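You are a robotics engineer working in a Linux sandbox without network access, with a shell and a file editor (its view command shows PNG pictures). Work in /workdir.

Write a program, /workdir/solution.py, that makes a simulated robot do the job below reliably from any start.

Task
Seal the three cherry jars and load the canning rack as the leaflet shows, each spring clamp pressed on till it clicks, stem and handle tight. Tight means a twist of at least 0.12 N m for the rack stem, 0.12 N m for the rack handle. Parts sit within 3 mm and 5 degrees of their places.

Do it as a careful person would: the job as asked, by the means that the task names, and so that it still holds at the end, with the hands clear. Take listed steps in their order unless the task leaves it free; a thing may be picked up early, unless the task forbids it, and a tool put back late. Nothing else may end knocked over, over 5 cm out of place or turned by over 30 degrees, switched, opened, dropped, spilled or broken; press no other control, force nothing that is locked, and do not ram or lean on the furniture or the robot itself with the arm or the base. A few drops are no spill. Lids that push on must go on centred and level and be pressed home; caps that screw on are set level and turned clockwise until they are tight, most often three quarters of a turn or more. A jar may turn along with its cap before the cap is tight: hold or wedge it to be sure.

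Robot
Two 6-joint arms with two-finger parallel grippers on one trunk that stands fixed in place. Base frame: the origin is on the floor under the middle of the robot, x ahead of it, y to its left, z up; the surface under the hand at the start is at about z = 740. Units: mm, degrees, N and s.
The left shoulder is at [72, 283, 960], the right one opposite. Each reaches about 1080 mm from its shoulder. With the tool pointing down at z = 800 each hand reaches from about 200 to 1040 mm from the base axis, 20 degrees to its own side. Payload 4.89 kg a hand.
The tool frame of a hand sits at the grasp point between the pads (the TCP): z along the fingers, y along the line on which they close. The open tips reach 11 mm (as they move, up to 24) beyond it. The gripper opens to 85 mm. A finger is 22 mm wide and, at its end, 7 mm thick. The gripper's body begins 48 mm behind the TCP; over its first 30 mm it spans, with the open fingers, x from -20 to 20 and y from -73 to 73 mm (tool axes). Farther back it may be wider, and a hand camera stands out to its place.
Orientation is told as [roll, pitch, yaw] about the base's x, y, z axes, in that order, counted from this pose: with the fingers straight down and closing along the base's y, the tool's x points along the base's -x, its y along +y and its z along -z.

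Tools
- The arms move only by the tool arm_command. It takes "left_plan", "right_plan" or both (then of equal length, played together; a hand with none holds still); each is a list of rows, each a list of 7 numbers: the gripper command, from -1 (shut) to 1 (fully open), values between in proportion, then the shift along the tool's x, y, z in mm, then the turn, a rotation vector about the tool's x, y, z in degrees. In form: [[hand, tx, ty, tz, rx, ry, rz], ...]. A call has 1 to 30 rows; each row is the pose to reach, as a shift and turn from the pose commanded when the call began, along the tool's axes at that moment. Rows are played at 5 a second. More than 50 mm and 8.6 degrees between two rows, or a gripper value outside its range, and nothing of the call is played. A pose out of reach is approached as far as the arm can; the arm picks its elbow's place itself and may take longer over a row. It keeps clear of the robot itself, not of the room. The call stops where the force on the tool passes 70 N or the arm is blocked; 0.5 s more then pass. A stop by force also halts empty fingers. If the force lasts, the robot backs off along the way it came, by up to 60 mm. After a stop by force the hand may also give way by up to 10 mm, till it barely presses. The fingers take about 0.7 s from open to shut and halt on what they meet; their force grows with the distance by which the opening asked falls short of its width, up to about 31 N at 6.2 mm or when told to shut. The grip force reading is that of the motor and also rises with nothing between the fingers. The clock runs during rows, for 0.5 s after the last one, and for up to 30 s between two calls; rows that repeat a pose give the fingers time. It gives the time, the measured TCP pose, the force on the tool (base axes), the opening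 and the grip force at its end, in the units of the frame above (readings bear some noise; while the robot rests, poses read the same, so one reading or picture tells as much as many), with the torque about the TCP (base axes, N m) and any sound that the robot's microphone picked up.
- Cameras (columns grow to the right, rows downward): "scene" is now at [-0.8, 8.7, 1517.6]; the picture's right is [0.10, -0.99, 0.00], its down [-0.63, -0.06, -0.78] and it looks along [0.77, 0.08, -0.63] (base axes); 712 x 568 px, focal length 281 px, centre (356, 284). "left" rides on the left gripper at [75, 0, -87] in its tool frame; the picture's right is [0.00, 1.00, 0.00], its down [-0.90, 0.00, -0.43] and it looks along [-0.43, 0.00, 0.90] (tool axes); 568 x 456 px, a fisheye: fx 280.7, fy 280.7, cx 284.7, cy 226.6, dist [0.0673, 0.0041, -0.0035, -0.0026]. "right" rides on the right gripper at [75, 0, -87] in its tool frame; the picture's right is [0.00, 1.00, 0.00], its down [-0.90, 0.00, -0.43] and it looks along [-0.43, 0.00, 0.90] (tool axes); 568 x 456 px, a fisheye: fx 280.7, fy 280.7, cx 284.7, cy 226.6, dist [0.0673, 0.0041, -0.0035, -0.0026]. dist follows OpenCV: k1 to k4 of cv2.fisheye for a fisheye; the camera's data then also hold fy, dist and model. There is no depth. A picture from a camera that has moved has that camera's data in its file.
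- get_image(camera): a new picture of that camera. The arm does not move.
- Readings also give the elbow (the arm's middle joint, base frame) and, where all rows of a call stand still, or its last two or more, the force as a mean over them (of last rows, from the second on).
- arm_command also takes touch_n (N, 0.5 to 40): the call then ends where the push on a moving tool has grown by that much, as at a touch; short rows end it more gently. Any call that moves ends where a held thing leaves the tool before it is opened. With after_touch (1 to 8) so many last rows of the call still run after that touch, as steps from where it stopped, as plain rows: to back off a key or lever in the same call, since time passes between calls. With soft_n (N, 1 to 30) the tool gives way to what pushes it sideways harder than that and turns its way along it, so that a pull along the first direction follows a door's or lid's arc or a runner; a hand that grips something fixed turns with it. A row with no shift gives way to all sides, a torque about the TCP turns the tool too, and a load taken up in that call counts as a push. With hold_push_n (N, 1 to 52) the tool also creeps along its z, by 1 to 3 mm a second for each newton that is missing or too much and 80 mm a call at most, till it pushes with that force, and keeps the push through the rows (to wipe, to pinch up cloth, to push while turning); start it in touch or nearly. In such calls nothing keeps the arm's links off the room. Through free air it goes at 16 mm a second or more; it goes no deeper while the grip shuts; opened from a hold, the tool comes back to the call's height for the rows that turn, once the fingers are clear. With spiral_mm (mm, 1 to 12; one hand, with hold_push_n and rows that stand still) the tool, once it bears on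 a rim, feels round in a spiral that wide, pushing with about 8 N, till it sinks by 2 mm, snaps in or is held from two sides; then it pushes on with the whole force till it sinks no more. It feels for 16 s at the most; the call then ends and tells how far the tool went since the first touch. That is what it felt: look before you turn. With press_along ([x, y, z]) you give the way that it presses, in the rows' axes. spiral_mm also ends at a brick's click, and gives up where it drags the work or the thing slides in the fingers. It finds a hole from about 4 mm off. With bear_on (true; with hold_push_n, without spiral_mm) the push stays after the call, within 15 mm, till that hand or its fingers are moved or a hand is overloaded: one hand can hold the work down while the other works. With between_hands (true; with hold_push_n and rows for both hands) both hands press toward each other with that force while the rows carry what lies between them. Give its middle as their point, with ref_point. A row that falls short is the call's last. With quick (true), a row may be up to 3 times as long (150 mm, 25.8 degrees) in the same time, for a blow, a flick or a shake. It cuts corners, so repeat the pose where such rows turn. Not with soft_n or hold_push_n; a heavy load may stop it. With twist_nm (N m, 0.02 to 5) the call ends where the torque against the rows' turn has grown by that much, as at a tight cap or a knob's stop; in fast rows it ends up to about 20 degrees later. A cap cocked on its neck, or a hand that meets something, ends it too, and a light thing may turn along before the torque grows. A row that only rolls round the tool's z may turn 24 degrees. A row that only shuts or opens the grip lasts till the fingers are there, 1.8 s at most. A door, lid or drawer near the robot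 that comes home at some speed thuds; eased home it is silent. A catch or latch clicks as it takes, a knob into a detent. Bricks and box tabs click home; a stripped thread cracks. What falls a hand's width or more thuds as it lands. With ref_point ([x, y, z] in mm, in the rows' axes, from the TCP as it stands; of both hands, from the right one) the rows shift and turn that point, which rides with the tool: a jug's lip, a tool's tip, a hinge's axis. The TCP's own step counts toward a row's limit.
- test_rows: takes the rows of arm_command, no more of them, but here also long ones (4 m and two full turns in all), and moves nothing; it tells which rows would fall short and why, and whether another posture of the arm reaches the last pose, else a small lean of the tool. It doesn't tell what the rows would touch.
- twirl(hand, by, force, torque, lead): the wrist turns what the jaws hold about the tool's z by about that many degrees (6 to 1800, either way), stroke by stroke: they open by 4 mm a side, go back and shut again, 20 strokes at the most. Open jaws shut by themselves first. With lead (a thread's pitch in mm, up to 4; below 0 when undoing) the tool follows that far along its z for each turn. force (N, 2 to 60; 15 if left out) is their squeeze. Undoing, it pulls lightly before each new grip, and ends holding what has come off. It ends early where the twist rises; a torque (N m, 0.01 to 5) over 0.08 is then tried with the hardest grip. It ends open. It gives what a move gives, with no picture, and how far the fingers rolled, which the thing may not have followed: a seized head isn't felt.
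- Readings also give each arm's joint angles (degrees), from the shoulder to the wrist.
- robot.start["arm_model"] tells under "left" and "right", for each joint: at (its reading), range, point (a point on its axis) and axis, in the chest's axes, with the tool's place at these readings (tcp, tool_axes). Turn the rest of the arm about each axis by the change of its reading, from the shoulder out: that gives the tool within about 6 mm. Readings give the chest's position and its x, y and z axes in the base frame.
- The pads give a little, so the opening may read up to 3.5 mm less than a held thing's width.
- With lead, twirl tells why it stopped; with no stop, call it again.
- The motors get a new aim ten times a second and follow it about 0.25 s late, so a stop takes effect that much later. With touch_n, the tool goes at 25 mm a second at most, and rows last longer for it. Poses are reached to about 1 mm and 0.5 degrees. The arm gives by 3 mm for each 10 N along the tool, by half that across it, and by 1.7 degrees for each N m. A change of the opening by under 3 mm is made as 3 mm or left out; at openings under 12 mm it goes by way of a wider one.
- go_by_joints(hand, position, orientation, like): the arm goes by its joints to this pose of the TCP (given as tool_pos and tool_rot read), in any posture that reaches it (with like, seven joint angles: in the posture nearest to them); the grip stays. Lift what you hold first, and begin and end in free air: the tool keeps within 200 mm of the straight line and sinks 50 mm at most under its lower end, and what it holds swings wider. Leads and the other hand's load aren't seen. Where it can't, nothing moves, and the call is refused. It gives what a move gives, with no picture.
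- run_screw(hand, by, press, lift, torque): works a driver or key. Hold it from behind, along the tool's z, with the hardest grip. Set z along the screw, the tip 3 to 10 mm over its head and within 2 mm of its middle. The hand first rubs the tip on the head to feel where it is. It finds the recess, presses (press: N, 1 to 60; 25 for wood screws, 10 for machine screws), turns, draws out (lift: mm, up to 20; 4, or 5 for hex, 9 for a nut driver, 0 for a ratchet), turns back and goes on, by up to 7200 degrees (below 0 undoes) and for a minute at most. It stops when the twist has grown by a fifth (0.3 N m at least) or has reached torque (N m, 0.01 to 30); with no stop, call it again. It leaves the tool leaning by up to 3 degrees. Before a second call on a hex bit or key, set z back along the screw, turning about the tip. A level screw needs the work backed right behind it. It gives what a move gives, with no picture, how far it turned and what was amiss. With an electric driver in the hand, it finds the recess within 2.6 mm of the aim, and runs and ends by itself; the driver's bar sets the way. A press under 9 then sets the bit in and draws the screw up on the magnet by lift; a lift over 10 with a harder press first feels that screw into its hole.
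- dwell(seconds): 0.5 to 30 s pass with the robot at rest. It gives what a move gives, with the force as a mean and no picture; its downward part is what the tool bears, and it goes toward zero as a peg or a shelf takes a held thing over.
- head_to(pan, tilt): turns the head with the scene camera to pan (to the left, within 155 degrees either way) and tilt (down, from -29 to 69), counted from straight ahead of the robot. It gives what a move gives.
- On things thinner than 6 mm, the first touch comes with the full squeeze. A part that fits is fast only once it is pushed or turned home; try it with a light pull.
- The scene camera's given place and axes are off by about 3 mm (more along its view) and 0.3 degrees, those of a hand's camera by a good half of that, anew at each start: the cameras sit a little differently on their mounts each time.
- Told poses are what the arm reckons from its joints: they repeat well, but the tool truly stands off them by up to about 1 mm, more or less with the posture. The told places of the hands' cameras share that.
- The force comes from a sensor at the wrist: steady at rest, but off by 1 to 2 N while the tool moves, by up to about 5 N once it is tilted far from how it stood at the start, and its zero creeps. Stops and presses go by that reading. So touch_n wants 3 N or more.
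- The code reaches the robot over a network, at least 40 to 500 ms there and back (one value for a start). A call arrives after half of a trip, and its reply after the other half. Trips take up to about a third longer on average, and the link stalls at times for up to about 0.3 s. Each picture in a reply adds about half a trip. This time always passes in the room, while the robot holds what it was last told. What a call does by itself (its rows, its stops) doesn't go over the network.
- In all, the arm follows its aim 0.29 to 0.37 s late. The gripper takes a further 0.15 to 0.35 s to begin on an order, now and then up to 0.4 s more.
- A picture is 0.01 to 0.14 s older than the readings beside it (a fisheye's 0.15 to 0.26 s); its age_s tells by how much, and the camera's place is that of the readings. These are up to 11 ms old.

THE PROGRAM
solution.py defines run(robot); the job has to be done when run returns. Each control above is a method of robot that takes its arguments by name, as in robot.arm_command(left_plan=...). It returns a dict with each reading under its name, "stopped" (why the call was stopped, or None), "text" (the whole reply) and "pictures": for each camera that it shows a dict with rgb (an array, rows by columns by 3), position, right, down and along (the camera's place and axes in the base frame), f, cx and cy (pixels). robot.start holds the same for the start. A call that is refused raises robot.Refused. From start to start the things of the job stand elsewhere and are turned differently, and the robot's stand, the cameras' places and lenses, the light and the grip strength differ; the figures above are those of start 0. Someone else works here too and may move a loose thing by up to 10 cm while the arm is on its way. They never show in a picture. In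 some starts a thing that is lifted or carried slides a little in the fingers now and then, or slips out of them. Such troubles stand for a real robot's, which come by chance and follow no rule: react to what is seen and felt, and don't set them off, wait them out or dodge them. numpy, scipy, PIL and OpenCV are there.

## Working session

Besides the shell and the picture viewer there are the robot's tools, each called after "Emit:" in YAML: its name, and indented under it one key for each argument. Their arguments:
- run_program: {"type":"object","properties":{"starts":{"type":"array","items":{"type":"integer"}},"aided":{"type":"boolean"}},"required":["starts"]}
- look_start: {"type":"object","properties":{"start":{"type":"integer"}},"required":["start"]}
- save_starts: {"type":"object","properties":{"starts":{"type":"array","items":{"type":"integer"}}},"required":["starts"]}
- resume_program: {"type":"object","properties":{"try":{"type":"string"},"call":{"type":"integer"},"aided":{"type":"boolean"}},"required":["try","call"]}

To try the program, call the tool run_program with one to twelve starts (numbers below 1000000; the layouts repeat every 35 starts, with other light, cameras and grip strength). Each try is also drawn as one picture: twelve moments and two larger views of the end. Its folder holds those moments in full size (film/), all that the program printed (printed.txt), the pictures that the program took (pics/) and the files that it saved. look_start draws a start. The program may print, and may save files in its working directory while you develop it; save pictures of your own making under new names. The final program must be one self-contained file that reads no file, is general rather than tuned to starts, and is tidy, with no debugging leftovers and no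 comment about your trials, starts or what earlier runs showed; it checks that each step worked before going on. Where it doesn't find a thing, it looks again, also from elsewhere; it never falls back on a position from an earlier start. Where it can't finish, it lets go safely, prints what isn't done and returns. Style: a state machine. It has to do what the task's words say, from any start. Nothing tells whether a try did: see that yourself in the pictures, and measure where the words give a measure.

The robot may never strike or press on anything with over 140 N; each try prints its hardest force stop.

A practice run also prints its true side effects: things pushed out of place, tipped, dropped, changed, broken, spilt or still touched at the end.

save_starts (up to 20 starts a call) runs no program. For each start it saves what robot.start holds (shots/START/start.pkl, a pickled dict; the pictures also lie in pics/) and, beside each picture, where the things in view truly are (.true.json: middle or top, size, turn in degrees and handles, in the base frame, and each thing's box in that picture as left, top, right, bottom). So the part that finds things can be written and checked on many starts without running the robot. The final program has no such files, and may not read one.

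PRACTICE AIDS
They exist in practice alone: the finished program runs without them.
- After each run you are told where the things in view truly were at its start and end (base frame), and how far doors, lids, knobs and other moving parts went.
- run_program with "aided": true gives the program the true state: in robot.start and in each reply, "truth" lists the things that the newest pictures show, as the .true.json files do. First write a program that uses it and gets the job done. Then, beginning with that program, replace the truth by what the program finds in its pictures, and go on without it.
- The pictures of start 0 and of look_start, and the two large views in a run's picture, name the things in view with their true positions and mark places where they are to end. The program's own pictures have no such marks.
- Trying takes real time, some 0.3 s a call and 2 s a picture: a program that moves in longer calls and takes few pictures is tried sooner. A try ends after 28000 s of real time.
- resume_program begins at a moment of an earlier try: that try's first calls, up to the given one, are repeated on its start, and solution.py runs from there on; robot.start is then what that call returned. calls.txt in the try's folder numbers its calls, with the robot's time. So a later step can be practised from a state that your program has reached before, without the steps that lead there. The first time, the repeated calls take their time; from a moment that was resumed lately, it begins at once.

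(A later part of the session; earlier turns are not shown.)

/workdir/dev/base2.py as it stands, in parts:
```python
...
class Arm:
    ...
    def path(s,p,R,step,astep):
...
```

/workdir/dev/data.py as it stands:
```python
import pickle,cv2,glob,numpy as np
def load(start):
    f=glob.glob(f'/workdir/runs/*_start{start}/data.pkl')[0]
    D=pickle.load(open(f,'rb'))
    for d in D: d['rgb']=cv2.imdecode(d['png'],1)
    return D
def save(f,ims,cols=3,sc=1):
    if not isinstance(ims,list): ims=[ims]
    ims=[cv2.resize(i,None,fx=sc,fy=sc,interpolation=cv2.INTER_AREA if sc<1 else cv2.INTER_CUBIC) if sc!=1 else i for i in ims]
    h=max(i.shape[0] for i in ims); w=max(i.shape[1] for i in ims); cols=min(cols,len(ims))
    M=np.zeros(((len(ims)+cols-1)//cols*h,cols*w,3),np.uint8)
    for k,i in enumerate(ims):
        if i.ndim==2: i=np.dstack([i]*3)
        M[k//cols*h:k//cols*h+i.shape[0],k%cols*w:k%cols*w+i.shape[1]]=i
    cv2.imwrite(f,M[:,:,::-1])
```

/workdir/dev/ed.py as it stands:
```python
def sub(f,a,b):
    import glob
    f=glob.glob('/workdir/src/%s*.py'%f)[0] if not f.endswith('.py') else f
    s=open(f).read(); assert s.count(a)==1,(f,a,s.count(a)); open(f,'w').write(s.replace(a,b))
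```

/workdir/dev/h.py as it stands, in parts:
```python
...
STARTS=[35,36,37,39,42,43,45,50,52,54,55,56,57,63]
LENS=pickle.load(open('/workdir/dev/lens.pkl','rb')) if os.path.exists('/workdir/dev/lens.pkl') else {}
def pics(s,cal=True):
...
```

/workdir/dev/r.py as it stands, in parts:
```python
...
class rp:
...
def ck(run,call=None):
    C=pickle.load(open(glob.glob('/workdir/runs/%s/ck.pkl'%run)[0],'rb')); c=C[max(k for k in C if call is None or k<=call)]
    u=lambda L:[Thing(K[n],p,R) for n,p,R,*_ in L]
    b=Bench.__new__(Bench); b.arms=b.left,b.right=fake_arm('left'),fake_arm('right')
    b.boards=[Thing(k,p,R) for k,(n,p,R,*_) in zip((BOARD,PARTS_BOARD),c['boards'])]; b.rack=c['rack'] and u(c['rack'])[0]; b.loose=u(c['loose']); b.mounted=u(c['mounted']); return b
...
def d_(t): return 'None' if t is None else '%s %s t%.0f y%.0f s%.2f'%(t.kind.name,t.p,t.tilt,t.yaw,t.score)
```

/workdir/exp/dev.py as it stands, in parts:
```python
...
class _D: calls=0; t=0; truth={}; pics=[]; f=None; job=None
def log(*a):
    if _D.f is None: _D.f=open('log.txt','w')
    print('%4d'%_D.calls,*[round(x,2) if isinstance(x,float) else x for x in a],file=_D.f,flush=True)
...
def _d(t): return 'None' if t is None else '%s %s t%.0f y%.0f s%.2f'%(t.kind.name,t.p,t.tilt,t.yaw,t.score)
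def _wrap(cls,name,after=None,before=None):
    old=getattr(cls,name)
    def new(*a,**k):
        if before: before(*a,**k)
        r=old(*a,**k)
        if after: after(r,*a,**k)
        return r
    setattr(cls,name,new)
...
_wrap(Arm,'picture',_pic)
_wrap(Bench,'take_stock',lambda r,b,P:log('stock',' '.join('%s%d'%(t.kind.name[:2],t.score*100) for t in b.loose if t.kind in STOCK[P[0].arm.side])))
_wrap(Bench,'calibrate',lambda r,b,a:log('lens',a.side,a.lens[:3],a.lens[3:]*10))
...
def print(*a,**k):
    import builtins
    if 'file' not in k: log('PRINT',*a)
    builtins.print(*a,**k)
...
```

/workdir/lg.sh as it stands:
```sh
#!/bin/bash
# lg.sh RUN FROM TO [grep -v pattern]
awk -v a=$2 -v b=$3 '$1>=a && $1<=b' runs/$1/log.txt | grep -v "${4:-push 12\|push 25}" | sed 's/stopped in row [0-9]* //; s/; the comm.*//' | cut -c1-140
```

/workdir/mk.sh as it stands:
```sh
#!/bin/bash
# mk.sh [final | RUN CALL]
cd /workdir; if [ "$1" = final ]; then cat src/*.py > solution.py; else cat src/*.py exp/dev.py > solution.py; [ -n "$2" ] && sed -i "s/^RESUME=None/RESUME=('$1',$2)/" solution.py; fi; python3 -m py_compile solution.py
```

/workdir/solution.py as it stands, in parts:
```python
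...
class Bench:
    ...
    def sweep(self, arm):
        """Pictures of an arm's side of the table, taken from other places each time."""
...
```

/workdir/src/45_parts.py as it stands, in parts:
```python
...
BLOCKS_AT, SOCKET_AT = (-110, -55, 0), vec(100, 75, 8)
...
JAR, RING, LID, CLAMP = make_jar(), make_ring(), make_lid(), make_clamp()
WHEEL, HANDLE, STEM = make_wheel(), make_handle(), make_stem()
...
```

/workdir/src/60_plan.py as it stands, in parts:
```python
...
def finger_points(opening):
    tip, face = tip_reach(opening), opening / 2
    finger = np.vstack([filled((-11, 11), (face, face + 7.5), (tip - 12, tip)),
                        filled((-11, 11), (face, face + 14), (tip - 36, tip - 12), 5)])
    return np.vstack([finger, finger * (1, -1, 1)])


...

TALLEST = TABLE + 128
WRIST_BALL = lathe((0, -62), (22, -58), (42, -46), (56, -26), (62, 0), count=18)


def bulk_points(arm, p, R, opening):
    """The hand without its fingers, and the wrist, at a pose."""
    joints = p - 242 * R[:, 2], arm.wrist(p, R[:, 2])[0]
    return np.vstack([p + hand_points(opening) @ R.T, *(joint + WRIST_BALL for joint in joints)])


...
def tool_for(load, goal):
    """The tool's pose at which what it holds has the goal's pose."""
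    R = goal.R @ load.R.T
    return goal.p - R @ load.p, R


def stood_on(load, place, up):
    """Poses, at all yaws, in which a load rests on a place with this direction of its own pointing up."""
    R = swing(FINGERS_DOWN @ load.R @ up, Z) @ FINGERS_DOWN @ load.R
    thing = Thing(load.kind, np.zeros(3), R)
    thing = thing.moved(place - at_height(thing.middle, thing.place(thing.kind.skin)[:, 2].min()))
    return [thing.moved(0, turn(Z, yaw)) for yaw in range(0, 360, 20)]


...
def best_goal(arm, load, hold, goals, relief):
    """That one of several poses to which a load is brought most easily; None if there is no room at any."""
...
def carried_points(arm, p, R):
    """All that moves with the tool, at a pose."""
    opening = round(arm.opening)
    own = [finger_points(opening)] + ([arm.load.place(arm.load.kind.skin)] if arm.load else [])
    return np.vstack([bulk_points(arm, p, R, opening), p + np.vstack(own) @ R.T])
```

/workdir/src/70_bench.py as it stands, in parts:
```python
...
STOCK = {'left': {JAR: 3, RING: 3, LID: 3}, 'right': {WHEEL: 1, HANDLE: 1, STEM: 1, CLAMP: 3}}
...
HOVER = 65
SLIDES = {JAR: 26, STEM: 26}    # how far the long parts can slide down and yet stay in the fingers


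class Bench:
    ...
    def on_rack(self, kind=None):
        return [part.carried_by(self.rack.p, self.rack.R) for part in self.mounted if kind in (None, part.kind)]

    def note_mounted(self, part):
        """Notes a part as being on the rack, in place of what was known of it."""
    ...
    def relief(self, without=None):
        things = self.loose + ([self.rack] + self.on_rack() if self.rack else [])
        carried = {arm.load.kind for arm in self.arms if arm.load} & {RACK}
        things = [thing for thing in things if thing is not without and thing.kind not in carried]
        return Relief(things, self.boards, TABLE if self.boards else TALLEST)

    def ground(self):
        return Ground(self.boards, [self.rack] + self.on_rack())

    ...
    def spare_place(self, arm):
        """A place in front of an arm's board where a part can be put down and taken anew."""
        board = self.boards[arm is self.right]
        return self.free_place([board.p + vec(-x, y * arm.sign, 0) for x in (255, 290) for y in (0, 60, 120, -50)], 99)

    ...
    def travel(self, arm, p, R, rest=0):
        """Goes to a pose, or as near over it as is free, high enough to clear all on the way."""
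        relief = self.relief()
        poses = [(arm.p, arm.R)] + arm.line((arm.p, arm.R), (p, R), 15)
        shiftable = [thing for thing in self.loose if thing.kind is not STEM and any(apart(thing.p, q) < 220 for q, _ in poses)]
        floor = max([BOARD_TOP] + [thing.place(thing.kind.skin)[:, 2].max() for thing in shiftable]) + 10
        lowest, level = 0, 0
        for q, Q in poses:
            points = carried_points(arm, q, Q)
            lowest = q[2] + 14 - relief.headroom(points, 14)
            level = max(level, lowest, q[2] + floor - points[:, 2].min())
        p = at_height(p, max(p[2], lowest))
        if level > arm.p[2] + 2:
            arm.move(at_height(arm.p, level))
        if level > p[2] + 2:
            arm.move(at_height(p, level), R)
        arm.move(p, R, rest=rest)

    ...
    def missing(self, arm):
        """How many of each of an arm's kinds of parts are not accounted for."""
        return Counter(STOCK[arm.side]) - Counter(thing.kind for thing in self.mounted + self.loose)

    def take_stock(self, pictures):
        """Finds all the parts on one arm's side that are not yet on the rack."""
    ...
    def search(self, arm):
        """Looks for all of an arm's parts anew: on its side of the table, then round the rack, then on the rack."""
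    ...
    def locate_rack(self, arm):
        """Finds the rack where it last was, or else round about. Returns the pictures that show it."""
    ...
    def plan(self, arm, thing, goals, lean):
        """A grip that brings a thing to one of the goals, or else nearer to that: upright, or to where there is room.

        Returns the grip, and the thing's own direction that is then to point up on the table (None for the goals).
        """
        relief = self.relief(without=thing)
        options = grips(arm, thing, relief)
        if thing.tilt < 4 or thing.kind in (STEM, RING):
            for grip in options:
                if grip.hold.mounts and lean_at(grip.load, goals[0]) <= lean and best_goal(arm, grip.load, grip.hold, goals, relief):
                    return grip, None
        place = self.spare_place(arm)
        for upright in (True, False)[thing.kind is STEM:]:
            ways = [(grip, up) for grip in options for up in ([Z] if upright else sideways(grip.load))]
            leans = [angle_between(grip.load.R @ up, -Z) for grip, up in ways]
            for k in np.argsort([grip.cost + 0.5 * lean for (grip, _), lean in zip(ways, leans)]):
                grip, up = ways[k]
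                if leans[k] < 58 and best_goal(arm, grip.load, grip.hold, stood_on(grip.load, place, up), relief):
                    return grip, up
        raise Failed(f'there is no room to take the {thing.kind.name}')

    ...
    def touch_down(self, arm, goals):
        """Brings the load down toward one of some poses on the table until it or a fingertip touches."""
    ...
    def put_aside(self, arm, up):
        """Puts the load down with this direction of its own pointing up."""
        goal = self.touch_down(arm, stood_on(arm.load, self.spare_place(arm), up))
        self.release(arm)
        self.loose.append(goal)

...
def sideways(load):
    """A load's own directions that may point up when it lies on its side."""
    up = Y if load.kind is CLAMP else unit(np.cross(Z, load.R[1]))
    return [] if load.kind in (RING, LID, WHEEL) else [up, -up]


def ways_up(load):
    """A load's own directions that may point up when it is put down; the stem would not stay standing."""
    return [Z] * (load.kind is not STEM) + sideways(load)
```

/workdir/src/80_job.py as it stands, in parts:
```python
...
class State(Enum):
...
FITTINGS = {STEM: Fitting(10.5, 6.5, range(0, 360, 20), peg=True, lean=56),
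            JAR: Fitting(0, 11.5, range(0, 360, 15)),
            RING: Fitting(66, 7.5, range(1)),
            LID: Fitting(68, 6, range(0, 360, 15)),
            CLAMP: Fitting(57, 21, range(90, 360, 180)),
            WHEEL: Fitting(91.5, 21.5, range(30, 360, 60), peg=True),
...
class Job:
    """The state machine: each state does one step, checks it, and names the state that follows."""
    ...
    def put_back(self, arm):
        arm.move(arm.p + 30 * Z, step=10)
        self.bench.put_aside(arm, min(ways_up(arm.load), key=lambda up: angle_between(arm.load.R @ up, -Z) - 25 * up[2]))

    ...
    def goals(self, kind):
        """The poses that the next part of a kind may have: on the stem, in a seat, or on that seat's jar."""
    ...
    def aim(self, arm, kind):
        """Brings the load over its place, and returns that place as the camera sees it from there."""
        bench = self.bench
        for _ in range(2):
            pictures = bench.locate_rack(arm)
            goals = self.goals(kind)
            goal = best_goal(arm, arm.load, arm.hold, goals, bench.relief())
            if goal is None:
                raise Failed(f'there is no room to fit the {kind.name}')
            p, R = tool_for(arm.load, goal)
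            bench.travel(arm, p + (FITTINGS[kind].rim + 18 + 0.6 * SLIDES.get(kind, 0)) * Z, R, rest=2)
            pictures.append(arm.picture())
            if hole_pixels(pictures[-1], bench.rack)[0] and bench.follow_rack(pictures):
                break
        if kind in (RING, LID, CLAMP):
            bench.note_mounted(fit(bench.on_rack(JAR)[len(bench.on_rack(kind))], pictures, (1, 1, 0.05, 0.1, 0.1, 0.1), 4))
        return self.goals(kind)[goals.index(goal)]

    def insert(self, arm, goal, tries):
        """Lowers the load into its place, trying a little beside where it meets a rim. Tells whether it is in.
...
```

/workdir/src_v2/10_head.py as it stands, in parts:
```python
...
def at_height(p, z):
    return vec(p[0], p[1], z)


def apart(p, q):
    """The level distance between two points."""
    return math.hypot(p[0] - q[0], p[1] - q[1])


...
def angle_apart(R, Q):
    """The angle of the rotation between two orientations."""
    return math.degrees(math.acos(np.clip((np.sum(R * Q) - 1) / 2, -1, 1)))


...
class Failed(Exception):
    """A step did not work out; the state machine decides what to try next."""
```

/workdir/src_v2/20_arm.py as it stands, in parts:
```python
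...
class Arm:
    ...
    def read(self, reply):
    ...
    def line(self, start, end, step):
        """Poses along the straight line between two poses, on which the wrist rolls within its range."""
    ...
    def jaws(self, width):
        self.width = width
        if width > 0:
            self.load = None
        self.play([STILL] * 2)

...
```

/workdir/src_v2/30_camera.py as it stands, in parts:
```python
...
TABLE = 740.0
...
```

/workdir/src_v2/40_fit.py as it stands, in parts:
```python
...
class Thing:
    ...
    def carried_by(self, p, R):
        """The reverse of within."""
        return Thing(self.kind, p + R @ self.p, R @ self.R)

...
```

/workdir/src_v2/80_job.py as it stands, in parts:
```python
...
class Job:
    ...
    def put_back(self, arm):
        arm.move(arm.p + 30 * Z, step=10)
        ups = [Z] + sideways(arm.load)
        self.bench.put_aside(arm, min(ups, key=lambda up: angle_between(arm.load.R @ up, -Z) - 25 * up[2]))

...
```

```bash
cd /workdir && cat > /tmp/e.py <<'E'
import sys; sys.path.insert(0,'/workdir/dev')
from ed import sub
sub('70','''

def ways_up(load):
    """A load's own directions that may point up when it is put down; the stem would not stay standing."""
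    return [Z] * (load.kind is not STEM) + sideways(load)
''','')
sub('80','''        self.bench.put_aside(arm, min(ways_up(arm.load), key=''','''        ups = [Z] + sideways(arm.load)
        self.bench.put_aside(arm, min(ups, key=''')
sub('70','''        """Puts the load down with this direction of its own pointing up."""
        goal = self.touch_down(arm, stood_on(arm.load, self.spare_place(arm), up))
''','''        """Puts the load down with this direction of its own pointing up; an upright stem goes back into its socket."""
        place = self.boards[1].place(SOCKET_AT) if arm.load.kind is STEM and up is Z else self.spare_place(arm)
        goal = self.touch_down(arm, stood_on(arm.load, place, up))
''')
sub('70',"        for upright in (True, False)[thing.kind is STEM:]:\n","        for upright in (False,) if thing.kind is STEM else (True, False):\n")
sub('80',"(FITTINGS[kind].rim + 18 + 0.6 * SLIDES.get(kind, 0))","(FITTINGS[kind].rim + 18)")
sub('70',"SLIDES = {JAR: 26, STEM: 26}    # how far the long parts can slide down and yet stay in the fingers\n","")
sub('60',"TALLEST = TABLE + 128\n","TALLEST = TABLE + 128\nSLIDES = {JAR: 26, STEM: 26}    # how far the long parts can slide down and yet stay in the fingers\n")
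sub('60','''    own = [finger_points(opening)] + ([arm.load.place(arm.load.kind.skin)] if arm.load else [])
    return np.vstack([bulk_points(arm, p, R, opening), p + np.vstack(own) @ R.T])''','''    points = [bulk_points(arm, p, R, opening), p + finger_points(opening) @ R.T]
    if arm.load:
        points.append(arm.load.carried_by(p, R).place(arm.load.kind.skin) - SLIDES.get(arm.load.kind, 0) * Z)
    return np.vstack(points)''')
sub('70','''        shiftable = [thing for thing in self.loose if thing.kind is not STEM and any(apart(thing.p, q) < 220 for q, _ in poses)]
''','''        far = apart(arm.p, p) > 15 or angle_apart(arm.R, R) > 20
        shiftable = [thing for thing in self.loose
                     if far and thing.kind is not STEM and any(apart(thing.p, q) < 220 for q, _ in poses)]
''')
sub('exp/dev.py',"""_wrap(Bench,'take_stock',lambda r,b,P:log('stock',' '.join('%s%d'%(t.kind.name[:2],t.score*100) for t in b.loose if t.kind in STOCK[P[0].arm.side])))""",
"""_wrap(Bench,'find_missing',lambda r,b,P,A:log('stock #%d-%d'%(P[0].n,P[-1].n),' '.join('%s%d'%(t.kind.name[:2],t.score*100) for t in b.loose if t.kind in STOCK[P[0].arm.side])))
_for=find_on_rack
def find_on_rack(k,P,g):
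    r=_for(k,P,g); log('on rack #%d-%d'%(P[0].n,P[-1].n),k.name,_d(r)); return r
_wrap(Arm,'jaws',lambda r,a,w:w==0 and setattr(_D,'op',a.opening))""")
sub('exp/dev.py',"if 'file' not in k: log('PRINT',*a)","if 'file' not in k: log('PRINT',*a,'op',getattr(_D,'op',0),*[x.p for x in [_D.job.bench.active] if x])")
E
python3 /tmp/e.py; cat > exp/x_drop.py <<'E'

# practice only: lets parts fall over the rack, to exercise the search
import builtins as _bi
_rng=np.random.default_rng(int(abs(_tm.time()*1e6))%2**31); _todo=None
_aim0=Job.aim
def _aim(self,arm,kind):
    global _todo
    b=self.bench
    if _todo is None:
        _todo={RING:_rng.integers(3),LID:_rng.integers(3),CLAMP:_rng.integers(3),WHEEL:0,HANDLE:0}
        if _rng.random()<.4: _todo[STEM]=0
        if _rng.random()<.3: _todo[JAR]=_rng.integers(3)
    if _todo.get(kind)==len(b.on_rack(kind)):
        del _todo[kind]
        b.locate_rack(arm)
        goal=best_goal(arm,arm.load,arm.hold,self.goals(kind),b.relief())
        if goal:
            p,R=tool_for(arm.load,goal); f=_rng.random()
            q,Q=arm.line((arm.p,arm.R),(at_height(p,arm.p[2]),R),5)[:][int(f*len(arm.line((arm.p,arm.R),(at_height(p,arm.p[2]),R),5)))]
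            b.travel(arm,q,Q)
        log('DROP',_d(arm.held),'rack',b.rack.p); arm.jaws(min(85,arm.hold.opening+6))
        raise Failed('dropped '+kind.name)
    return _aim0(self,arm,kind)
Job.aim=_aim
_rec0=Job.recover
def _rec(self):
    _rec0(self); b=self.bench
    kind={State.RINGS:RING,State.LIDS:LID,State.CLAMP:CLAMP,State.WHEEL:WHEEL}.get(self.state)
    if self.failures[self.step]>=3:
        if kind is None or self.state is State.HANDLE: self.failures[self.step]=9; return
        log('FAKE',kind.name); b.note_mounted(self.goals(kind)[0]); n=len(b.on_rack(kind))
        b.loose=[t for t in b.loose if t.kind is not kind or apart(t.middle,b.rack.p)>150]
        if kind is CLAMP: self.clamps_home+=1
        if n==3 or kind is WHEEL: self.state={RING:State.LIDS,LID:State.CLAMP,CLAMP:State.WHEEL,WHEEL:State.HANDLE}[kind]
Job.recover=_rec
def print(*a,**k):
    if 'file' in k: _bi.print(*a,**k)
    else: log('PRINT',*a,'op',getattr(_D,'op',0),*[x.p for x in [_D.job.bench.active] if x])
E
cat > /tmp/a.py <<'E'
import sys; sys.path.insert(0,'/workdir/dev')
exec(open('/workdir/dev/r.py').read())
# smoke test of find on logged survey pictures
for run in ('026_start70','026_start79'):
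    D=rp(run); b=ck(run,60); b.loose=[]; b.in_doubt=set(); t0=time.time()
    for a,r in ((b.right,range(10)),(b.left,range(10,20))):
        P=[D[n] for n in r]
        for p in P: p.arm=a
        b.take_stock(P)
    print(time.time()-t0); print('\n'.join(d_(t) for t in b.loose))
    print(d_(find_on_rack(LID,P,b.ground())))
E
python3 /tmp/a.py
```

```text
24.399471759796143
wheel [ 791.3 -340.1  748. ] t0 y32 s0.71
handle [ 938.4 -262.8  745.2] t3 y0 s0.78
stem [ 964.9 -206.6  748. ] t0 y1 s0.71
clamp [ 755.1 -212.7  748. ] t0 y92 s0.60
clamp [1017.6 -411.7  753.4] t90 y-74 s0.51
clamp [ 930.  -409.6  759.2] t92 y93 s0.50
jar [752.5 462.2 765.8] t88 y177 s0.49
jar [875.2 391.2 748. ] t0 y-2 s0.42
jar [1012.2  425.9  748. ] t0 y4 s0.41
ring [975.5 305.5 756. ] t0 y180 s0.68
ring [875.  305.7 756. ] t0 y180 s0.63
ring [775.1 305.7 756. ] t0 y-180 s0.61
lid [955.6 213.8 748. ] t0 y3 s0.61
lid [875.3 216.7 748. ] t0 y5 s0.56
lid [786.3 189.9 748. ] t0 y6 s0.49
lid [806.3  16.7 758. ] t0 y0 s0.66
26.960816144943237
wheel [ 735.1 -371.6  748. ] t0 y26 s0.70
handle [ 963.6 -297.6  744.8] t1 y-2 s0.64
stem [ 918.1 -243.4  748. ] t0 y-3 s0.64
clamp [ 931.5 -374.8  755. ] t90 y126 s0.53
clamp [ 820.1 -221.5  755. ] t90 y-179 s0.50
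clamp [ 711.4 -206.2  748. ] t0 y127 s0.46
jar [919.7 392.  741.8] t15 y-1 s0.46
jar [812.  371.2 743.7] t1 y-4 s0.42
jar [714.1 342.2 748. ] t0 y9 s0.35
ring [927.1 253.5 750.4] t1 y180 s0.74
ring [826.7 253.6 750.8] t1 y180 s0.67
ring [727.  253.6 750.4] t1 y180 s0.67
lid [826.5 165.4 743.2] t2 y-5 s0.62
lid [726.4 165.6 743.6] t1 y3 s0.58
lid [919.8 142.8 742. ] t4 y2 s0.56
lid [886.4 -41.4 758. ] t0 y-3 s0.56
```

```bash
cd /workdir && cat > /tmp/e.py <<'E'
import sys; sys.path.insert(0,'/workdir/dev')
from ed import sub
sub('70','''    def search(self, arm):
        """Looks for all of an arm's parts anew: on its side of the table, then round the rack, then on the rack."""
        self.take_stock(self.sweep(arm))
        if not self.missing(arm):
            return
''','''    def search(self, arm, kind):
        """Looks for an arm's parts anew on its side of the table, and for a missing one round the rack and on it."""
        self.take_stock(self.sweep(arm))
        if kind not in self.missing(arm):
            return
''')
sub('70','''        self.loose += filter(None, [find_on_rack(kind, pictures, self.ground()) for kind in self.missing(arm)])
''','''        if kind in self.missing(arm):
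            self.loose += filter(None, [find_on_rack(kind, pictures, self.ground())])
''')
sub('70',"self.search(arm)","self.search(arm, kind)")
E
python3 /tmp/e.py; ./mk.sh && cat exp/x_drop.py >> solution.py && python3 -m py_compile solution.py; python3 -m pyflakes solution.py 2>&1 | head
```

```text
python3.13: No module named pyflakes
```

Emit:
run_program:
  starts: [82,83,84,85,86,87,88,89]
  aided: true

```text
start 82: the program ran to its end; ended at 1092 s after 585 calls; force stops 0; side effects: canning jar on the floor; picture: runs/027_start82/film.png
truly, at the start (base frame, mm): canning rack middle [844.0, 69.0, 752.0], turned -94.0 degrees; cherry jar middle [708.0, 479.0, 785.0], turned 78.0 degrees; rubber ring middle [721.0, 355.0, 757.0], turned 180.0 degrees; glass lid middle [725.0, 267.0, 753.0], turned -90.0 degrees; cherry jar middle [825.0, 440.0, 785.0], turned -90.0 degrees; rubber ring middle [821.0, 355.0, 757.0], turned 180.0 degrees; glass lid middle [825.0, 267.0, 753.0], turned -90.0 degrees; cherry jar middle [951.0, 448.0, 785.0], turned 58.0 degrees; rubber ring middle [921.0, 355.0, 757.0], turned 180.0 degrees; glass lid middle [925.0, 267.0, 753.0], turned -90.0 degrees; retainer wheel middle [726.0, -357.0, 754.0], turned -81.0 degrees; spring clamp middle [756.0, -264.0, 755.0], turned 4.0 degrees; spring clamp middle [918.0, -231.0, 755.0], turned 176.0 degrees; spring clamp middle [872.0, -109.0, 755.0], turned -57.0 degrees; rack stem middle [923.0, -154.0, 802.0], turned -92.0 degrees; rack handle middle [916.0, -354.0, 764.0], turned -82.0 degrees
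truly, at the end (base frame, mm): canning rack middle [604.0, 65.0, 752.0], turned -148.0 degrees; cherry jar middle [574.0, 111.0, 784.0], turned 72.0 degrees; rubber ring middle [721.0, 355.0, 757.0], turned 180.0 degrees; glass lid middle [727.0, 266.0, 753.0], turned -90.0 degrees; cherry jar middle [179.0, 207.0, 30.0], turned 58.0 degrees; rubber ring middle [821.0, 355.0, 757.0], turned 180.0 degrees; glass lid middle [825.0, 267.0, 753.0], turned -90.0 degrees; cherry jar middle [578.0, 17.0, 784.0], turned 71.0 degrees; rubber ring middle [921.0, 355.0, 757.0], turned 180.0 degrees; glass lid middle [925.0, 267.0, 753.0], turned -90.0 degrees; retainer wheel middle [726.0, -357.0, 754.0], turned -81.0 degrees; spring clamp middle [756.0, -264.0, 755.0], turned 4.0 degrees; spring clamp middle [918.0, -231.0, 755.0], turned 176.0 degrees; spring clamp middle [872.0, -109.0, 755.0], turned -57.0 degrees; rack stem middle [604.0, 65.0, 806.0], turned -88.0 degrees; rack handle middle [916.0, -354.0, 764.0], turned -82.0 degrees
truly, parts that move: kitchen door lever turns from 0 (shut) to 40 (open) degrees: -0 at the start, -0 to -0 on the way, -0 at the end

start 83: the program ran to its end; ended at 2485 s after 1512 calls; force stops 0; side effects: none; picture: runs/027_start83/film.png
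truly, at the start (base frame, mm): canning rack middle [793.0, 112.0, 752.0], turned 9.0 degrees; cherry jar middle [507.0, 379.0, 777.0], turned -164.0 degrees; rubber ring middle [721.0, 405.0, 757.0], turned 180.0 degrees; glass lid middle [749.0, 308.0, 753.0], turned -180.0 degrees; cherry jar middle [783.0, 509.0, 785.0], turned 2.0 degrees; rubber ring middle [821.0, 405.0, 757.0], turned 180.0 degrees; glass lid middle [825.0, 317.0, 753.0], turned -90.0 degrees; cherry jar middle [911.0, 529.0, 785.0], turned 54.0 degrees; rubber ring middle [921.0, 405.0, 757.0], turned 180.0 degrees; glass lid middle [898.0, 320.0, 753.0], turned -92.0 degrees; retainer wheel middle [748.0, -324.0, 753.0], turned 174.0 degrees; spring clamp middle [727.0, -194.0, 755.0], turned -75.0 degrees; spring clamp middle [828.0, -139.0, 755.0], turned -17.0 degrees; spring clamp middle [872.0, -51.0, 753.0], turned 122.0 degrees; rack stem middle [925.0, -110.0, 802.0], turned -90.0 degrees; rack handle middle [876.0, -220.0, 764.0], turned 174.0 degrees
truly, at the end (base frame, mm): canning rack middle [605.0, 108.0, 752.0], turned -40.0 degrees; cherry jar middle [585.0, 159.0, 784.0], turned 171.0 degrees; rubber ring middle [585.0, 162.0, 814.0], turned 109.0 degrees; glass lid middle [586.0, 158.0, 821.0], turned -142.0 degrees; cherry jar middle [570.0, 65.0, 784.0], turned 27.0 degrees; rubber ring middle [568.0, 61.0, 814.0], turned -131.0 degrees; glass lid middle [569.0, 65.0, 821.0], turned -110.0 degrees; cherry jar middle [659.0, 100.0, 784.0], turned 49.0 degrees; rubber ring middle [663.0, 100.0, 814.0], turned -6.0 degrees; glass lid middle [530.0, 120.0, 752.0], turned 133.0 degrees; retainer wheel middle [604.0, 108.0, 844.0], turned 140.0 degrees; spring clamp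 middle [585.0, 159.0, 820.0], turned 21.0 degrees; spring clamp middle [570.0, 65.0, 820.0], turned 21.0 degrees; spring clamp middle [589.0, 112.0, 754.0], turned 175.0 degrees; rack stem middle [605.0, 108.0, 806.0], turned -119.0 degrees; rack handle middle [605.0, 108.0, 867.0], turned 127.0 degrees

start 84: the program ran to its end; ended at 465 s after 262 calls; force stops 0; side effects: none; picture: runs/027_start84/film.png
truly, at the start (base frame, mm): canning rack middle [813.0, 69.0, 752.0], turned -81.0 degrees; cherry jar middle [733.0, 456.0, 785.0], turned 90.0 degrees; rubber ring middle [721.0, 355.0, 757.0], turned 180.0 degrees; glass lid middle [745.0, 230.0, 753.0], turned -163.0 degrees; cherry jar middle [825.0, 440.0, 785.0], turned -90.0 degrees; rubber ring middle [821.0, 355.0, 757.0], turned 180.0 degrees; glass lid middle [825.0, 267.0, 753.0], turned -90.0 degrees; cherry jar middle [944.0, 481.0, 785.0], turned 111.0 degrees; rubber ring middle [921.0, 355.0, 757.0], turned 180.0 degrees; glass lid middle [925.0, 267.0, 753.0], turned -90.0 degrees; retainer wheel middle [702.0, -360.0, 754.0], turned -165.0 degrees; spring clamp middle [725.0, -203.0, 755.0], turned 40.0 degrees; spring clamp middle [773.0, -112.0, 755.0], turned 169.0 degrees; spring clamp middle [978.0, -333.0, 754.0], turned 176.0 degrees; rack stem middle [925.0, -160.0, 802.0], turned -90.0 degrees; rack handle middle [845.0, -336.0, 764.0], turned -157.0 degrees
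truly, at the end (base frame, mm): canning rack middle [618.0, 89.0, 752.0], turned -23.0 degrees; cherry jar middle [733.0, 456.0, 785.0], turned 90.0 degrees; rubber ring middle [721.0, 355.0, 757.0], turned 180.0 degrees; glass lid middle [745.0, 230.0, 753.0], turned -163.0 degrees; cherry jar middle [825.0, 440.0, 785.0], turned -90.0 degrees; rubber ring middle [821.0, 355.0, 757.0], turned 180.0 degrees; glass lid middle [825.0, 267.0, 753.0], turned -90.0 degrees; cherry jar middle [944.0, 481.0, 785.0], turned 111.0 degrees; rubber ring middle [921.0, 355.0, 757.0], turned 180.0 degrees; glass lid middle [925.0, 267.0, 753.0], turned -90.0 degrees; retainer wheel middle [702.0, -360.0, 754.0], turned -165.0 degrees; spring clamp middle [725.0, -203.0, 755.0], turned 40.0 degrees; spring clamp middle [773.0, -112.0, 755.0], turned 169.0 degrees; spring clamp middle [978.0, -333.0, 754.0], turned 176.0 degrees; rack stem middle [618.0, 89.0, 811.0], turned -93.0 degrees; rack handle middle [845.0, -336.0, 764.0], turned -157.0 degrees

start 85: the program ran to its end; ended at 3756 s after 2027 calls; force stops 0; side effects: none; picture: runs/027_start85/film.png
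truly, at the start (base frame, mm): canning rack middle [816.0, 164.0, 752.0], turned -92.0 degrees; cherry jar middle [558.0, 513.0, 777.0], turned -66.0 degrees; rubber ring middle [671.0, 455.0, 757.0], turned 180.0 degrees; glass lid middle [691.0, 323.0, 753.0], turned -26.0 degrees; cherry jar middle [815.0, 558.0, 785.0], turned 90.0 degrees; rubber ring middle [771.0, 455.0, 757.0], turned 180.0 degrees; glass lid middle [775.0, 367.0, 753.0], turned -90.0 degrees; cherry jar middle [902.0, 543.0, 785.0], turned -99.0 degrees; rubber ring middle [871.0, 455.0, 757.0], turned 180.0 degrees; glass lid middle [875.0, 367.0, 753.0], turned -90.0 degrees; retainer wheel middle [697.0, -248.0, 754.0], turned -58.0 degrees; spring clamp middle [685.0, 2.0, 753.0], turned 180.0 degrees; spring clamp middle [818.0, -31.0, 755.0], turned 69.0 degrees; spring clamp middle [773.0, -117.0, 755.0], turned 32.0 degrees; rack stem middle [875.0, -60.0, 802.0], turned -90.0 degrees; rack handle middle [842.0, -215.0, 764.0], turned 135.0 degrees
truly, at the end (base frame, mm): canning rack middle [553.0, 159.0, 752.0], turned -150.0 degrees; cherry jar middle [525.0, 110.0, 784.0], turned -36.0 degrees; rubber ring middle [524.0, 209.0, 814.0], turned 119.0 degrees; glass lid middle [542.0, 273.0, 749.0], turned 92.0 degrees; cherry jar middle [608.0, 160.0, 784.0], turned 107.0 degrees; rubber ring middle [613.0, 160.0, 814.0], turned 4.0 degrees; glass lid middle [525.0, 111.0, 821.0], turned -77.0 degrees; cherry jar middle [526.0, 205.0, 784.0], turned -105.0 degrees; rubber ring middle [522.0, 106.0, 814.0], turned -120.0 degrees; glass lid middle [609.0, 160.0, 820.0], turned -96.0 degrees; retainer wheel middle [587.0, 161.0, 837.0], turned -92.0 degrees; spring clamp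 middle [590.0, 204.0, 761.0], turned 31.0 degrees; spring clamp middle [616.0, 296.0, 747.0], turned 168.0 degrees; spring clamp middle [525.0, 110.0, 820.0], turned 31.0 degrees; rack stem middle [553.0, 159.0, 806.0], turned -90.0 degrees; rack handle middle [553.0, 159.0, 867.0], turned 42.0 degrees

start 86: the program ran to its end; ended at 451 s after 265 calls; force stops 0; side effects: none; picture: runs/027_start86/film.png
truly, at the start (base frame, mm): canning rack middle [818.0, -10.0, 752.0], turned -22.0 degrees; cherry jar middle [727.0, 422.0, 785.0], turned -105.0 degrees; rubber ring middle [721.0, 305.0, 757.0], turned 180.0 degrees; glass lid middle [740.0, 172.0, 753.0], turned -37.0 degrees; cherry jar middle [825.0, 390.0, 785.0], turned -90.0 degrees; rubber ring middle [821.0, 305.0, 757.0], turned 180.0 degrees; glass lid middle [825.0, 217.0, 753.0], turned -90.0 degrees; cherry jar middle [925.0, 390.0, 785.0], turned -90.0 degrees; rubber ring middle [921.0, 305.0, 757.0], turned 180.0 degrees; glass lid middle [938.0, 209.0, 753.0], turned 12.0 degrees; retainer wheel middle [717.0, -401.0, 754.0], turned 31.0 degrees; spring clamp middle [715.0, -210.0, 768.0], turned -90.0 degrees; spring clamp middle [770.0, -210.0, 768.0], turned -90.0 degrees; spring clamp middle [954.0, -347.0, 755.0], turned 16.0 degrees; rack stem middle [925.0, -210.0, 802.0], turned -90.0 degrees; rack handle middle [987.0, -290.0, 757.0], turned -112.0 degrees
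truly, at the end (base frame, mm): canning rack middle [606.0, 10.0, 752.0], turned -29.0 degrees; cherry jar middle [727.0, 422.0, 785.0], turned -105.0 degrees; rubber ring middle [721.0, 305.0, 757.0], turned 180.0 degrees; glass lid middle [740.0, 172.0, 753.0], turned -37.0 degrees; cherry jar middle [825.0, 390.0, 785.0], turned -90.0 degrees; rubber ring middle [821.0, 305.0, 757.0], turned 180.0 degrees; glass lid middle [825.0, 217.0, 753.0], turned -90.0 degrees; cherry jar middle [925.0, 390.0, 785.0], turned -90.0 degrees; rubber ring middle [921.0, 305.0, 757.0], turned 180.0 degrees; glass lid middle [938.0, 209.0, 753.0], turned 12.0 degrees; retainer wheel middle [717.0, -401.0, 754.0], turned 31.0 degrees; spring clamp middle [715.0, -210.0, 768.0], turned -90.0 degrees; spring clamp middle [770.0, -210.0, 768.0], turned -90.0 degrees; spring clamp middle [954.0, -347.0, 755.0], turned 16.0 degrees; rack stem middle [914.0, -158.0, 759.0], turned -173.0 degrees; rack handle middle [987.0, -290.0, 757.0], turned -112.0 degrees

start 87: the program ran to its end; ended at 378 s after 225 calls; force stops 0; side effects: none; picture: runs/027_start87/film.png
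truly, at the start (base frame, mm): canning rack middle [738.0, 173.0, 752.0], turned -158.0 degrees; cherry jar middle [658.0, 575.0, 785.0], turned -91.0 degrees; rubber ring middle [671.0, 455.0, 757.0], turned 180.0 degrees; glass lid middle [501.0, 505.0, 745.0], turned 170.0 degrees; cherry jar middle [775.0, 540.0, 785.0], turned -90.0 degrees; rubber ring middle [771.0, 455.0, 757.0], turned 180.0 degrees; glass lid middle [772.0, 377.0, 753.0], turned 108.0 degrees; cherry jar middle [986.0, 567.0, 767.0], turned -92.0 degrees; rubber ring middle [871.0, 455.0, 757.0], turned 180.0 degrees; glass lid middle [885.0, 377.0, 753.0], turned -14.0 degrees; retainer wheel middle [659.0, -232.0, 754.0], turned -27.0 degrees; spring clamp middle [671.0, -19.0, 755.0], turned 146.0 degrees; spring clamp middle [811.0, -69.0, 755.0], turned -96.0 degrees; spring clamp middle [929.0, -133.0, 753.0], turned 91.0 degrees; rack stem middle [875.0, -60.0, 802.0], turned -90.0 degrees; rack handle middle [828.0, -195.0, 764.0], turned 109.0 degrees
truly, at the end (base frame, mm): canning rack middle [552.0, 159.0, 752.0], turned -151.0 degrees; cherry jar middle [658.0, 575.0, 785.0], turned -91.0 degrees; rubber ring middle [671.0, 455.0, 757.0], turned 180.0 degrees; glass lid middle [501.0, 505.0, 745.0], turned 170.0 degrees; cherry jar middle [775.0, 540.0, 785.0], turned -90.0 degrees; rubber ring middle [771.0, 455.0, 757.0], turned 180.0 degrees; glass lid middle [772.0, 377.0, 753.0], turned 108.0 degrees; cherry jar middle [986.0, 567.0, 767.0], turned -92.0 degrees; rubber ring middle [871.0, 455.0, 757.0], turned 180.0 degrees; glass lid middle [885.0, 377.0, 753.0], turned -14.0 degrees; retainer wheel middle [659.0, -232.0, 754.0], turned -27.0 degrees; spring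 clamp middle [671.0, -19.0, 755.0], turned 146.0 degrees; spring clamp middle [929.0, -133.0, 753.0], turned 91.0 degrees; rack stem middle [849.0, -20.0, 760.0], turned -137.0 degrees; rack handle middle [828.0, -195.0, 764.0], turned 109.0 degrees; jar parts board middle [775.0, 455.0, 748.0], turned -90.0 degrees

start 88: the program ran to its end; ended at 2894 s after 1752 calls; force stops 0; side effects: none; picture: runs/027_start88/film.png
truly, at the start (base frame, mm): canning rack middle [820.0, 55.0, 752.0], turned 100.0 degrees; cherry jar middle [703.0, 435.0, 785.0], turned 132.0 degrees; rubber ring middle [717.0, 334.0, 757.0], turned -179.0 degrees; glass lid middle [740.0, 220.0, 753.0], turned 44.0 degrees; cherry jar middle [791.0, 431.0, 785.0], turned -82.0 degrees; rubber ring middle [817.0, 336.0, 757.0], turned -179.0 degrees; glass lid middle [839.0, 252.0, 753.0], turned 168.0 degrees; cherry jar middle [891.0, 416.0, 785.0], turned -57.0 degrees; rubber ring middle [917.0, 338.0, 757.0], turned -179.0 degrees; glass lid middle [923.0, 250.0, 753.0], turned -89.0 degrees; retainer wheel middle [715.0, -285.0, 754.0], turned 123.0 degrees; spring clamp middle [709.0, -151.0, 768.0], turned -92.0 degrees; spring clamp middle [928.0, -125.0, 755.0], turned -12.0 degrees; spring clamp middle [910.0, -325.0, 755.0], turned -15.0 degrees; rack stem middle [918.0, -159.0, 802.0], turned -92.0 degrees; rack handle middle [912.0, -214.0, 764.0], turned -151.0 degrees
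truly, at the end (base frame, mm): canning rack middle [596.0, 52.0, 752.0], turned 89.0 degrees; cherry jar middle [570.0, 100.0, 784.0], turned 108.0 degrees; rubber ring middle [568.0, 103.0, 814.0], turned 119.0 degrees; glass lid middle [567.0, -136.0, 745.0], turned 136.0 degrees; cherry jar middle [568.0, 5.0, 784.0], turned -48.0 degrees; rubber ring middle [565.0, 2.0, 814.0], turned -123.0 degrees; glass lid middle [569.0, 99.0, 821.0], turned 166.0 degrees; cherry jar middle [651.0, 50.0, 784.0], turned -53.0 degrees; rubber ring middle [981.0, 165.0, 756.0], turned -82.0 degrees; glass lid middle [567.0, 5.0, 821.0], turned -104.0 degrees; retainer wheel middle [596.0, 52.0, 844.0], turned 150.0 degrees; spring clamp middle [620.0, 9.0, 754.0], turned 122.0 degrees; spring clamp middle [570.0, 100.0, 820.0], turned 28.0 degrees; spring clamp middle [651.0, 50.0, 820.0], turned 29.0 degrees; rack stem middle [596.0, 52.0, 806.0], turned -156.0 degrees; rack handle middle [613.0, 78.0, 844.0], turned -123.0 degrees

start 89: the program ran to its end; ended at 2293 s after 1506 calls; force stops 0; side effects: none; picture: runs/027_start89/film.png
truly, at the start (base frame, mm): canning rack middle [806.0, 57.0, 752.0], turned -94.0 degrees; cherry jar middle [653.0, 437.0, 781.0], turned -7.0 degrees; rubber ring middle [721.0, 355.0, 757.0], turned 180.0 degrees; glass lid middle [725.0, 267.0, 753.0], turned -90.0 degrees; cherry jar middle [831.0, 460.0, 785.0], turned 75.0 degrees; rubber ring middle [821.0, 355.0, 757.0], turned 180.0 degrees; glass lid middle [822.0, 245.0, 753.0], turned -173.0 degrees; cherry jar middle [949.0, 446.0, 785.0], turned 158.0 degrees; rubber ring middle [921.0, 355.0, 757.0], turned 180.0 degrees; glass lid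 middle [916.0, 217.0, 752.0], turned -6.0 degrees; retainer wheel middle [731.0, -303.0, 754.0], turned -45.0 degrees; spring clamp middle [732.0, -98.0, 753.0], turned 117.0 degrees; spring clamp middle [819.0, -187.0, 755.0], turned -38.0 degrees; spring clamp middle [826.0, -128.0, 755.0], turned 164.0 degrees; rack stem middle [925.0, -160.0, 802.0], turned -90.0 degrees; rack handle middle [1052.0, -362.0, 756.0], turned -109.0 degrees
truly, at the end (base frame, mm): canning rack middle [600.0, 59.0, 752.0], turned -153.0 degrees; cherry jar middle [575.0, 107.0, 784.0], turned -39.0 degrees; rubber ring middle [573.0, 111.0, 814.0], turned 117.0 degrees; glass lid middle [575.0, 108.0, 821.0], turned -96.0 degrees; cherry jar middle [569.0, 12.0, 784.0], turned 25.0 degrees; rubber ring middle [567.0, 8.0, 814.0], turned -126.0 degrees; glass lid middle [569.0, 11.0, 821.0], turned -172.0 degrees; cherry jar middle [655.0, 56.0, 784.0], turned -154.0 degrees; rubber ring middle [659.0, 56.0, 814.0], turned -3.0 degrees; glass lid middle [638.0, -8.0, 752.0], turned -126.0 degrees; retainer wheel middle [640.0, 59.0, 832.0], turned -33.0 degrees; spring clamp middle [569.0, 12.0, 820.0], turned -153.0 degrees; spring clamp middle [652.0, -212.0, 758.0], turned -90.0 degrees; spring clamp middle [575.0, 107.0, 820.0], turned -153.0 degrees; rack stem middle [600.0, 59.0, 806.0], turned -94.0 degrees; rack handle middle [621.0, 33.0, 837.0], turned 112.0 degrees
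```

```bash
cd /workdir; for s in 84 86 87 82; do echo "=== $s"; ./lg.sh 027_start$s 100 3000 'push \|stock\|touch\|probe\|==\|STOP\|grasped' | sed 's/PRINT While [a-z ]*: /! /' | tail -n 22 | cut -c1-125; done
```

```text
=== 84
 111 DROP stem [589.1  86.4 798.5] t3 y1 s0.00 rack [604.5  61.7 747. ]
 112 ! dropped stem. op 19.9 [590.8  83.4 876.4]
 136  seen #48 stem [590.4 102.5 781. ] t110 y-138 s0.47
 139  seen #49 stem [588.8 103.  784.5] t113 y-139 s0.52
 139 GRASP stem hold 0 lean 6 cost 61 roll 102
 149  release stem [ 558.4 -292.   751.7] t90 y170 s0.00 lean 18 F [ 0.9 -0.4  0.1]
 155  seen #50 stem [ 564.7 -291.5  750.4] t90 y170 s0.65
 158  seen #51 stem [ 565.  -291.4  750.4] t90 y170 s0.61
 158 GRASP stem hold 0 lean 35 cost 84 roll 125
 178 INSERT #55 stem [604.4  61.8 757.5] t0 y142 s0.00 jar 
 181  release stem [603.8  60.9 759.1] t0 y142 s0.00 lean 55 F [ 1.3 -4.1 -1.9]
 188  confirm #57 stem seated 0.28 [ 0.6 -0.5 -0.1] free 0.31 [-0.5 -5.4  4.6] t16 dyaw 8 rack [604.3  62.5] -118
 188 ! the stem is not in its place. op 22.8 [597.3  10.9 896.3]
 224 on rack #68-74 stem None
 259 on rack #85-91 stem None
 259 ! no stem is to be found. op 22.8 [753.1 133.1 878.2]
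 260 PRINT Not done: setting the stem on the rack, screwing the stem tight, seating the jars, laying the rings on, putting th
 262 END t 465 pics 92 cpu 107
=== 86
 108  seen #36 stem [ 924.  -211.6  748. ] t0 y1 s0.65
 108 GRASP stem hold 0 lean 0 cost 8 roll -116
 118 DROP stem [587.6  32.8 799.7] t0 y1 s0.00 rack [604.6   8.5 747. ]
 119 ! dropped stem. op 20.0 [587.3  33.1 876. ]
 143  seen #48 stem [537.7 160.8 730.7] t65 y14 s0.39
 146  seen #49 stem [533.4 166.4 745.8] t75 y18 s0.38
 146 GRASP stem hold 0 lean 20 cost 34 roll 93
 159 INSERT #51 stem [604.8   8.7 757.5] t0 y21 s0.00 jar 
 171  insert FAILED
 178 ! the stem does not meet the table where it should. op 20.0 [ 562.4 -278.8  804.1]
 185 ! the stem does not meet the table where it should. op 20.0 [ 917.  -204.6  811.6]
 188   HEARD : thud
 211  seen #62 stem [ 940.2 -242.   752.9] t81 y-140 s0.51
 214  seen #63 stem [ 939.4 -242.1  753.4] t79 y-140 s0.52
 214 GRASP stem hold 0 lean 28 cost 71 roll 54
 233 INSERT #65 stem [604.7   8.6 757.5] t0 y-179 s0.00 jar 
 246  insert FAILED
 253 ! the stem does not meet the table where it should. op 22.0 [ 564.9 -296.   804.1]
 260 ! the stem does not meet the table where it should. op 22.0 [ 923.6 -221.6  812.4]
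 262   HEARD : thud
 263 PRINT Not done: setting the stem on the rack, screwing the stem tight, seating the jars, laying the rings on, putting th
 265 END t 451 pics 66 cpu 71
=== 87
 114 DROP stem [538.2 181.9 799.9] t1 y-0 s0.00 rack [553.9 157.2 747. ]
 115 ! dropped stem. op 19.9 [538.6 180.1 877.4]
 156  seen #55 stem [472.7 313.6 745.8] t80 y33 s0.52
 159  seen #56 stem [473.7 314.3 745.8] t80 y32 s0.50
 159 GRASP stem hold 0 lean 28 cost 30 roll 104
 170 INSERT #58 stem [553.5 157.1 757.5] t0 y79 s0.00 jar 
 183  insert FAILED
 190 ! the stem does not meet the table where it should. op 19.9 [ 512.8 -129.5  804.4]
 196 ! the stem does not meet the table where it should. op 19.9 [867.1 -54.2 811.2]
 199   HEARD : thud
 222  seen #69 stem [897.1 -91.8 770.7] t96 y-144 s0.53
 222 ! there is no room to take the stem. op 19.9 [902.6 -64.4 866.5]
 223 PRINT Not done: setting the stem on the rack, screwing the stem tight, seating the jars, laying the rings on, putting th
 225 END t 378 pics 70 cpu 77
=== 82
 299   HEARD : thud
 323  seen #75 NOT jar [552.8 187.2 805.7] t46 y16 s0.32
 359 on rack #86-92 jar None
 361  seen #93 jar [950.8 447.1 748. ] t0 y-11 s0.51
 364  seen #94 jar [950.8 447.2 748. ] t0 y3 s0.50
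 364 GRASP jar hold 0 lean 0 cost 8 roll 10
 380 INSERT #96 jar [578.   16.4 747. ] t0 y17 s0.00 jar 
 386  release jar [577.8  16.7 747.1] t0 y17 s0.00 lean 0 F [ 0.9 -1.1 -2.1]
 394  confirm #98 jar seated 0.59 [ 0.  -0.  -0.3] free 0.59 [ 0.   0.1 -0.4] t0 dyaw -3 rack [603.5  64.2] 122
 422  seen #109 NOT jar [593.9 -29.  809.1] t122 y28 s0.39
 462 on rack #120-126 jar None
 462 ! no jar is to be found. op 54.8 [670.4 171.3 878.2]
 499 on rack #137-143 jar None
 525  seen #154 jar [620.9 -32.4 822.7] t51 y-159 s0.27
 529  seen #155 NOT jar [620.9 -32.4 822.7] t51 y-159 s0.27
 532  seen #156 NOT jar [620.9 -32.4 822.7] t51 y-159 s0.27
 532 ! the jar is no longer where it was. op 54.8 [637.  -45.6 945.2]
 558  seen #167 NOT jar [620.9 -32.4 822.7] t51 y-159 s0.27
 582  seen #178 NOT jar [597.8 -20.3 793.4] t116 y28 s0.31
 582 ! no jar is to be found. op 54.8 [661.7 -47.2 879.4]
 583 PRINT Not done: seating the jars, laying the rings on, putting the lids on, setting the clamps on, pressing the clamps h
 585 END t 1092 pics 179 cpu 243
```

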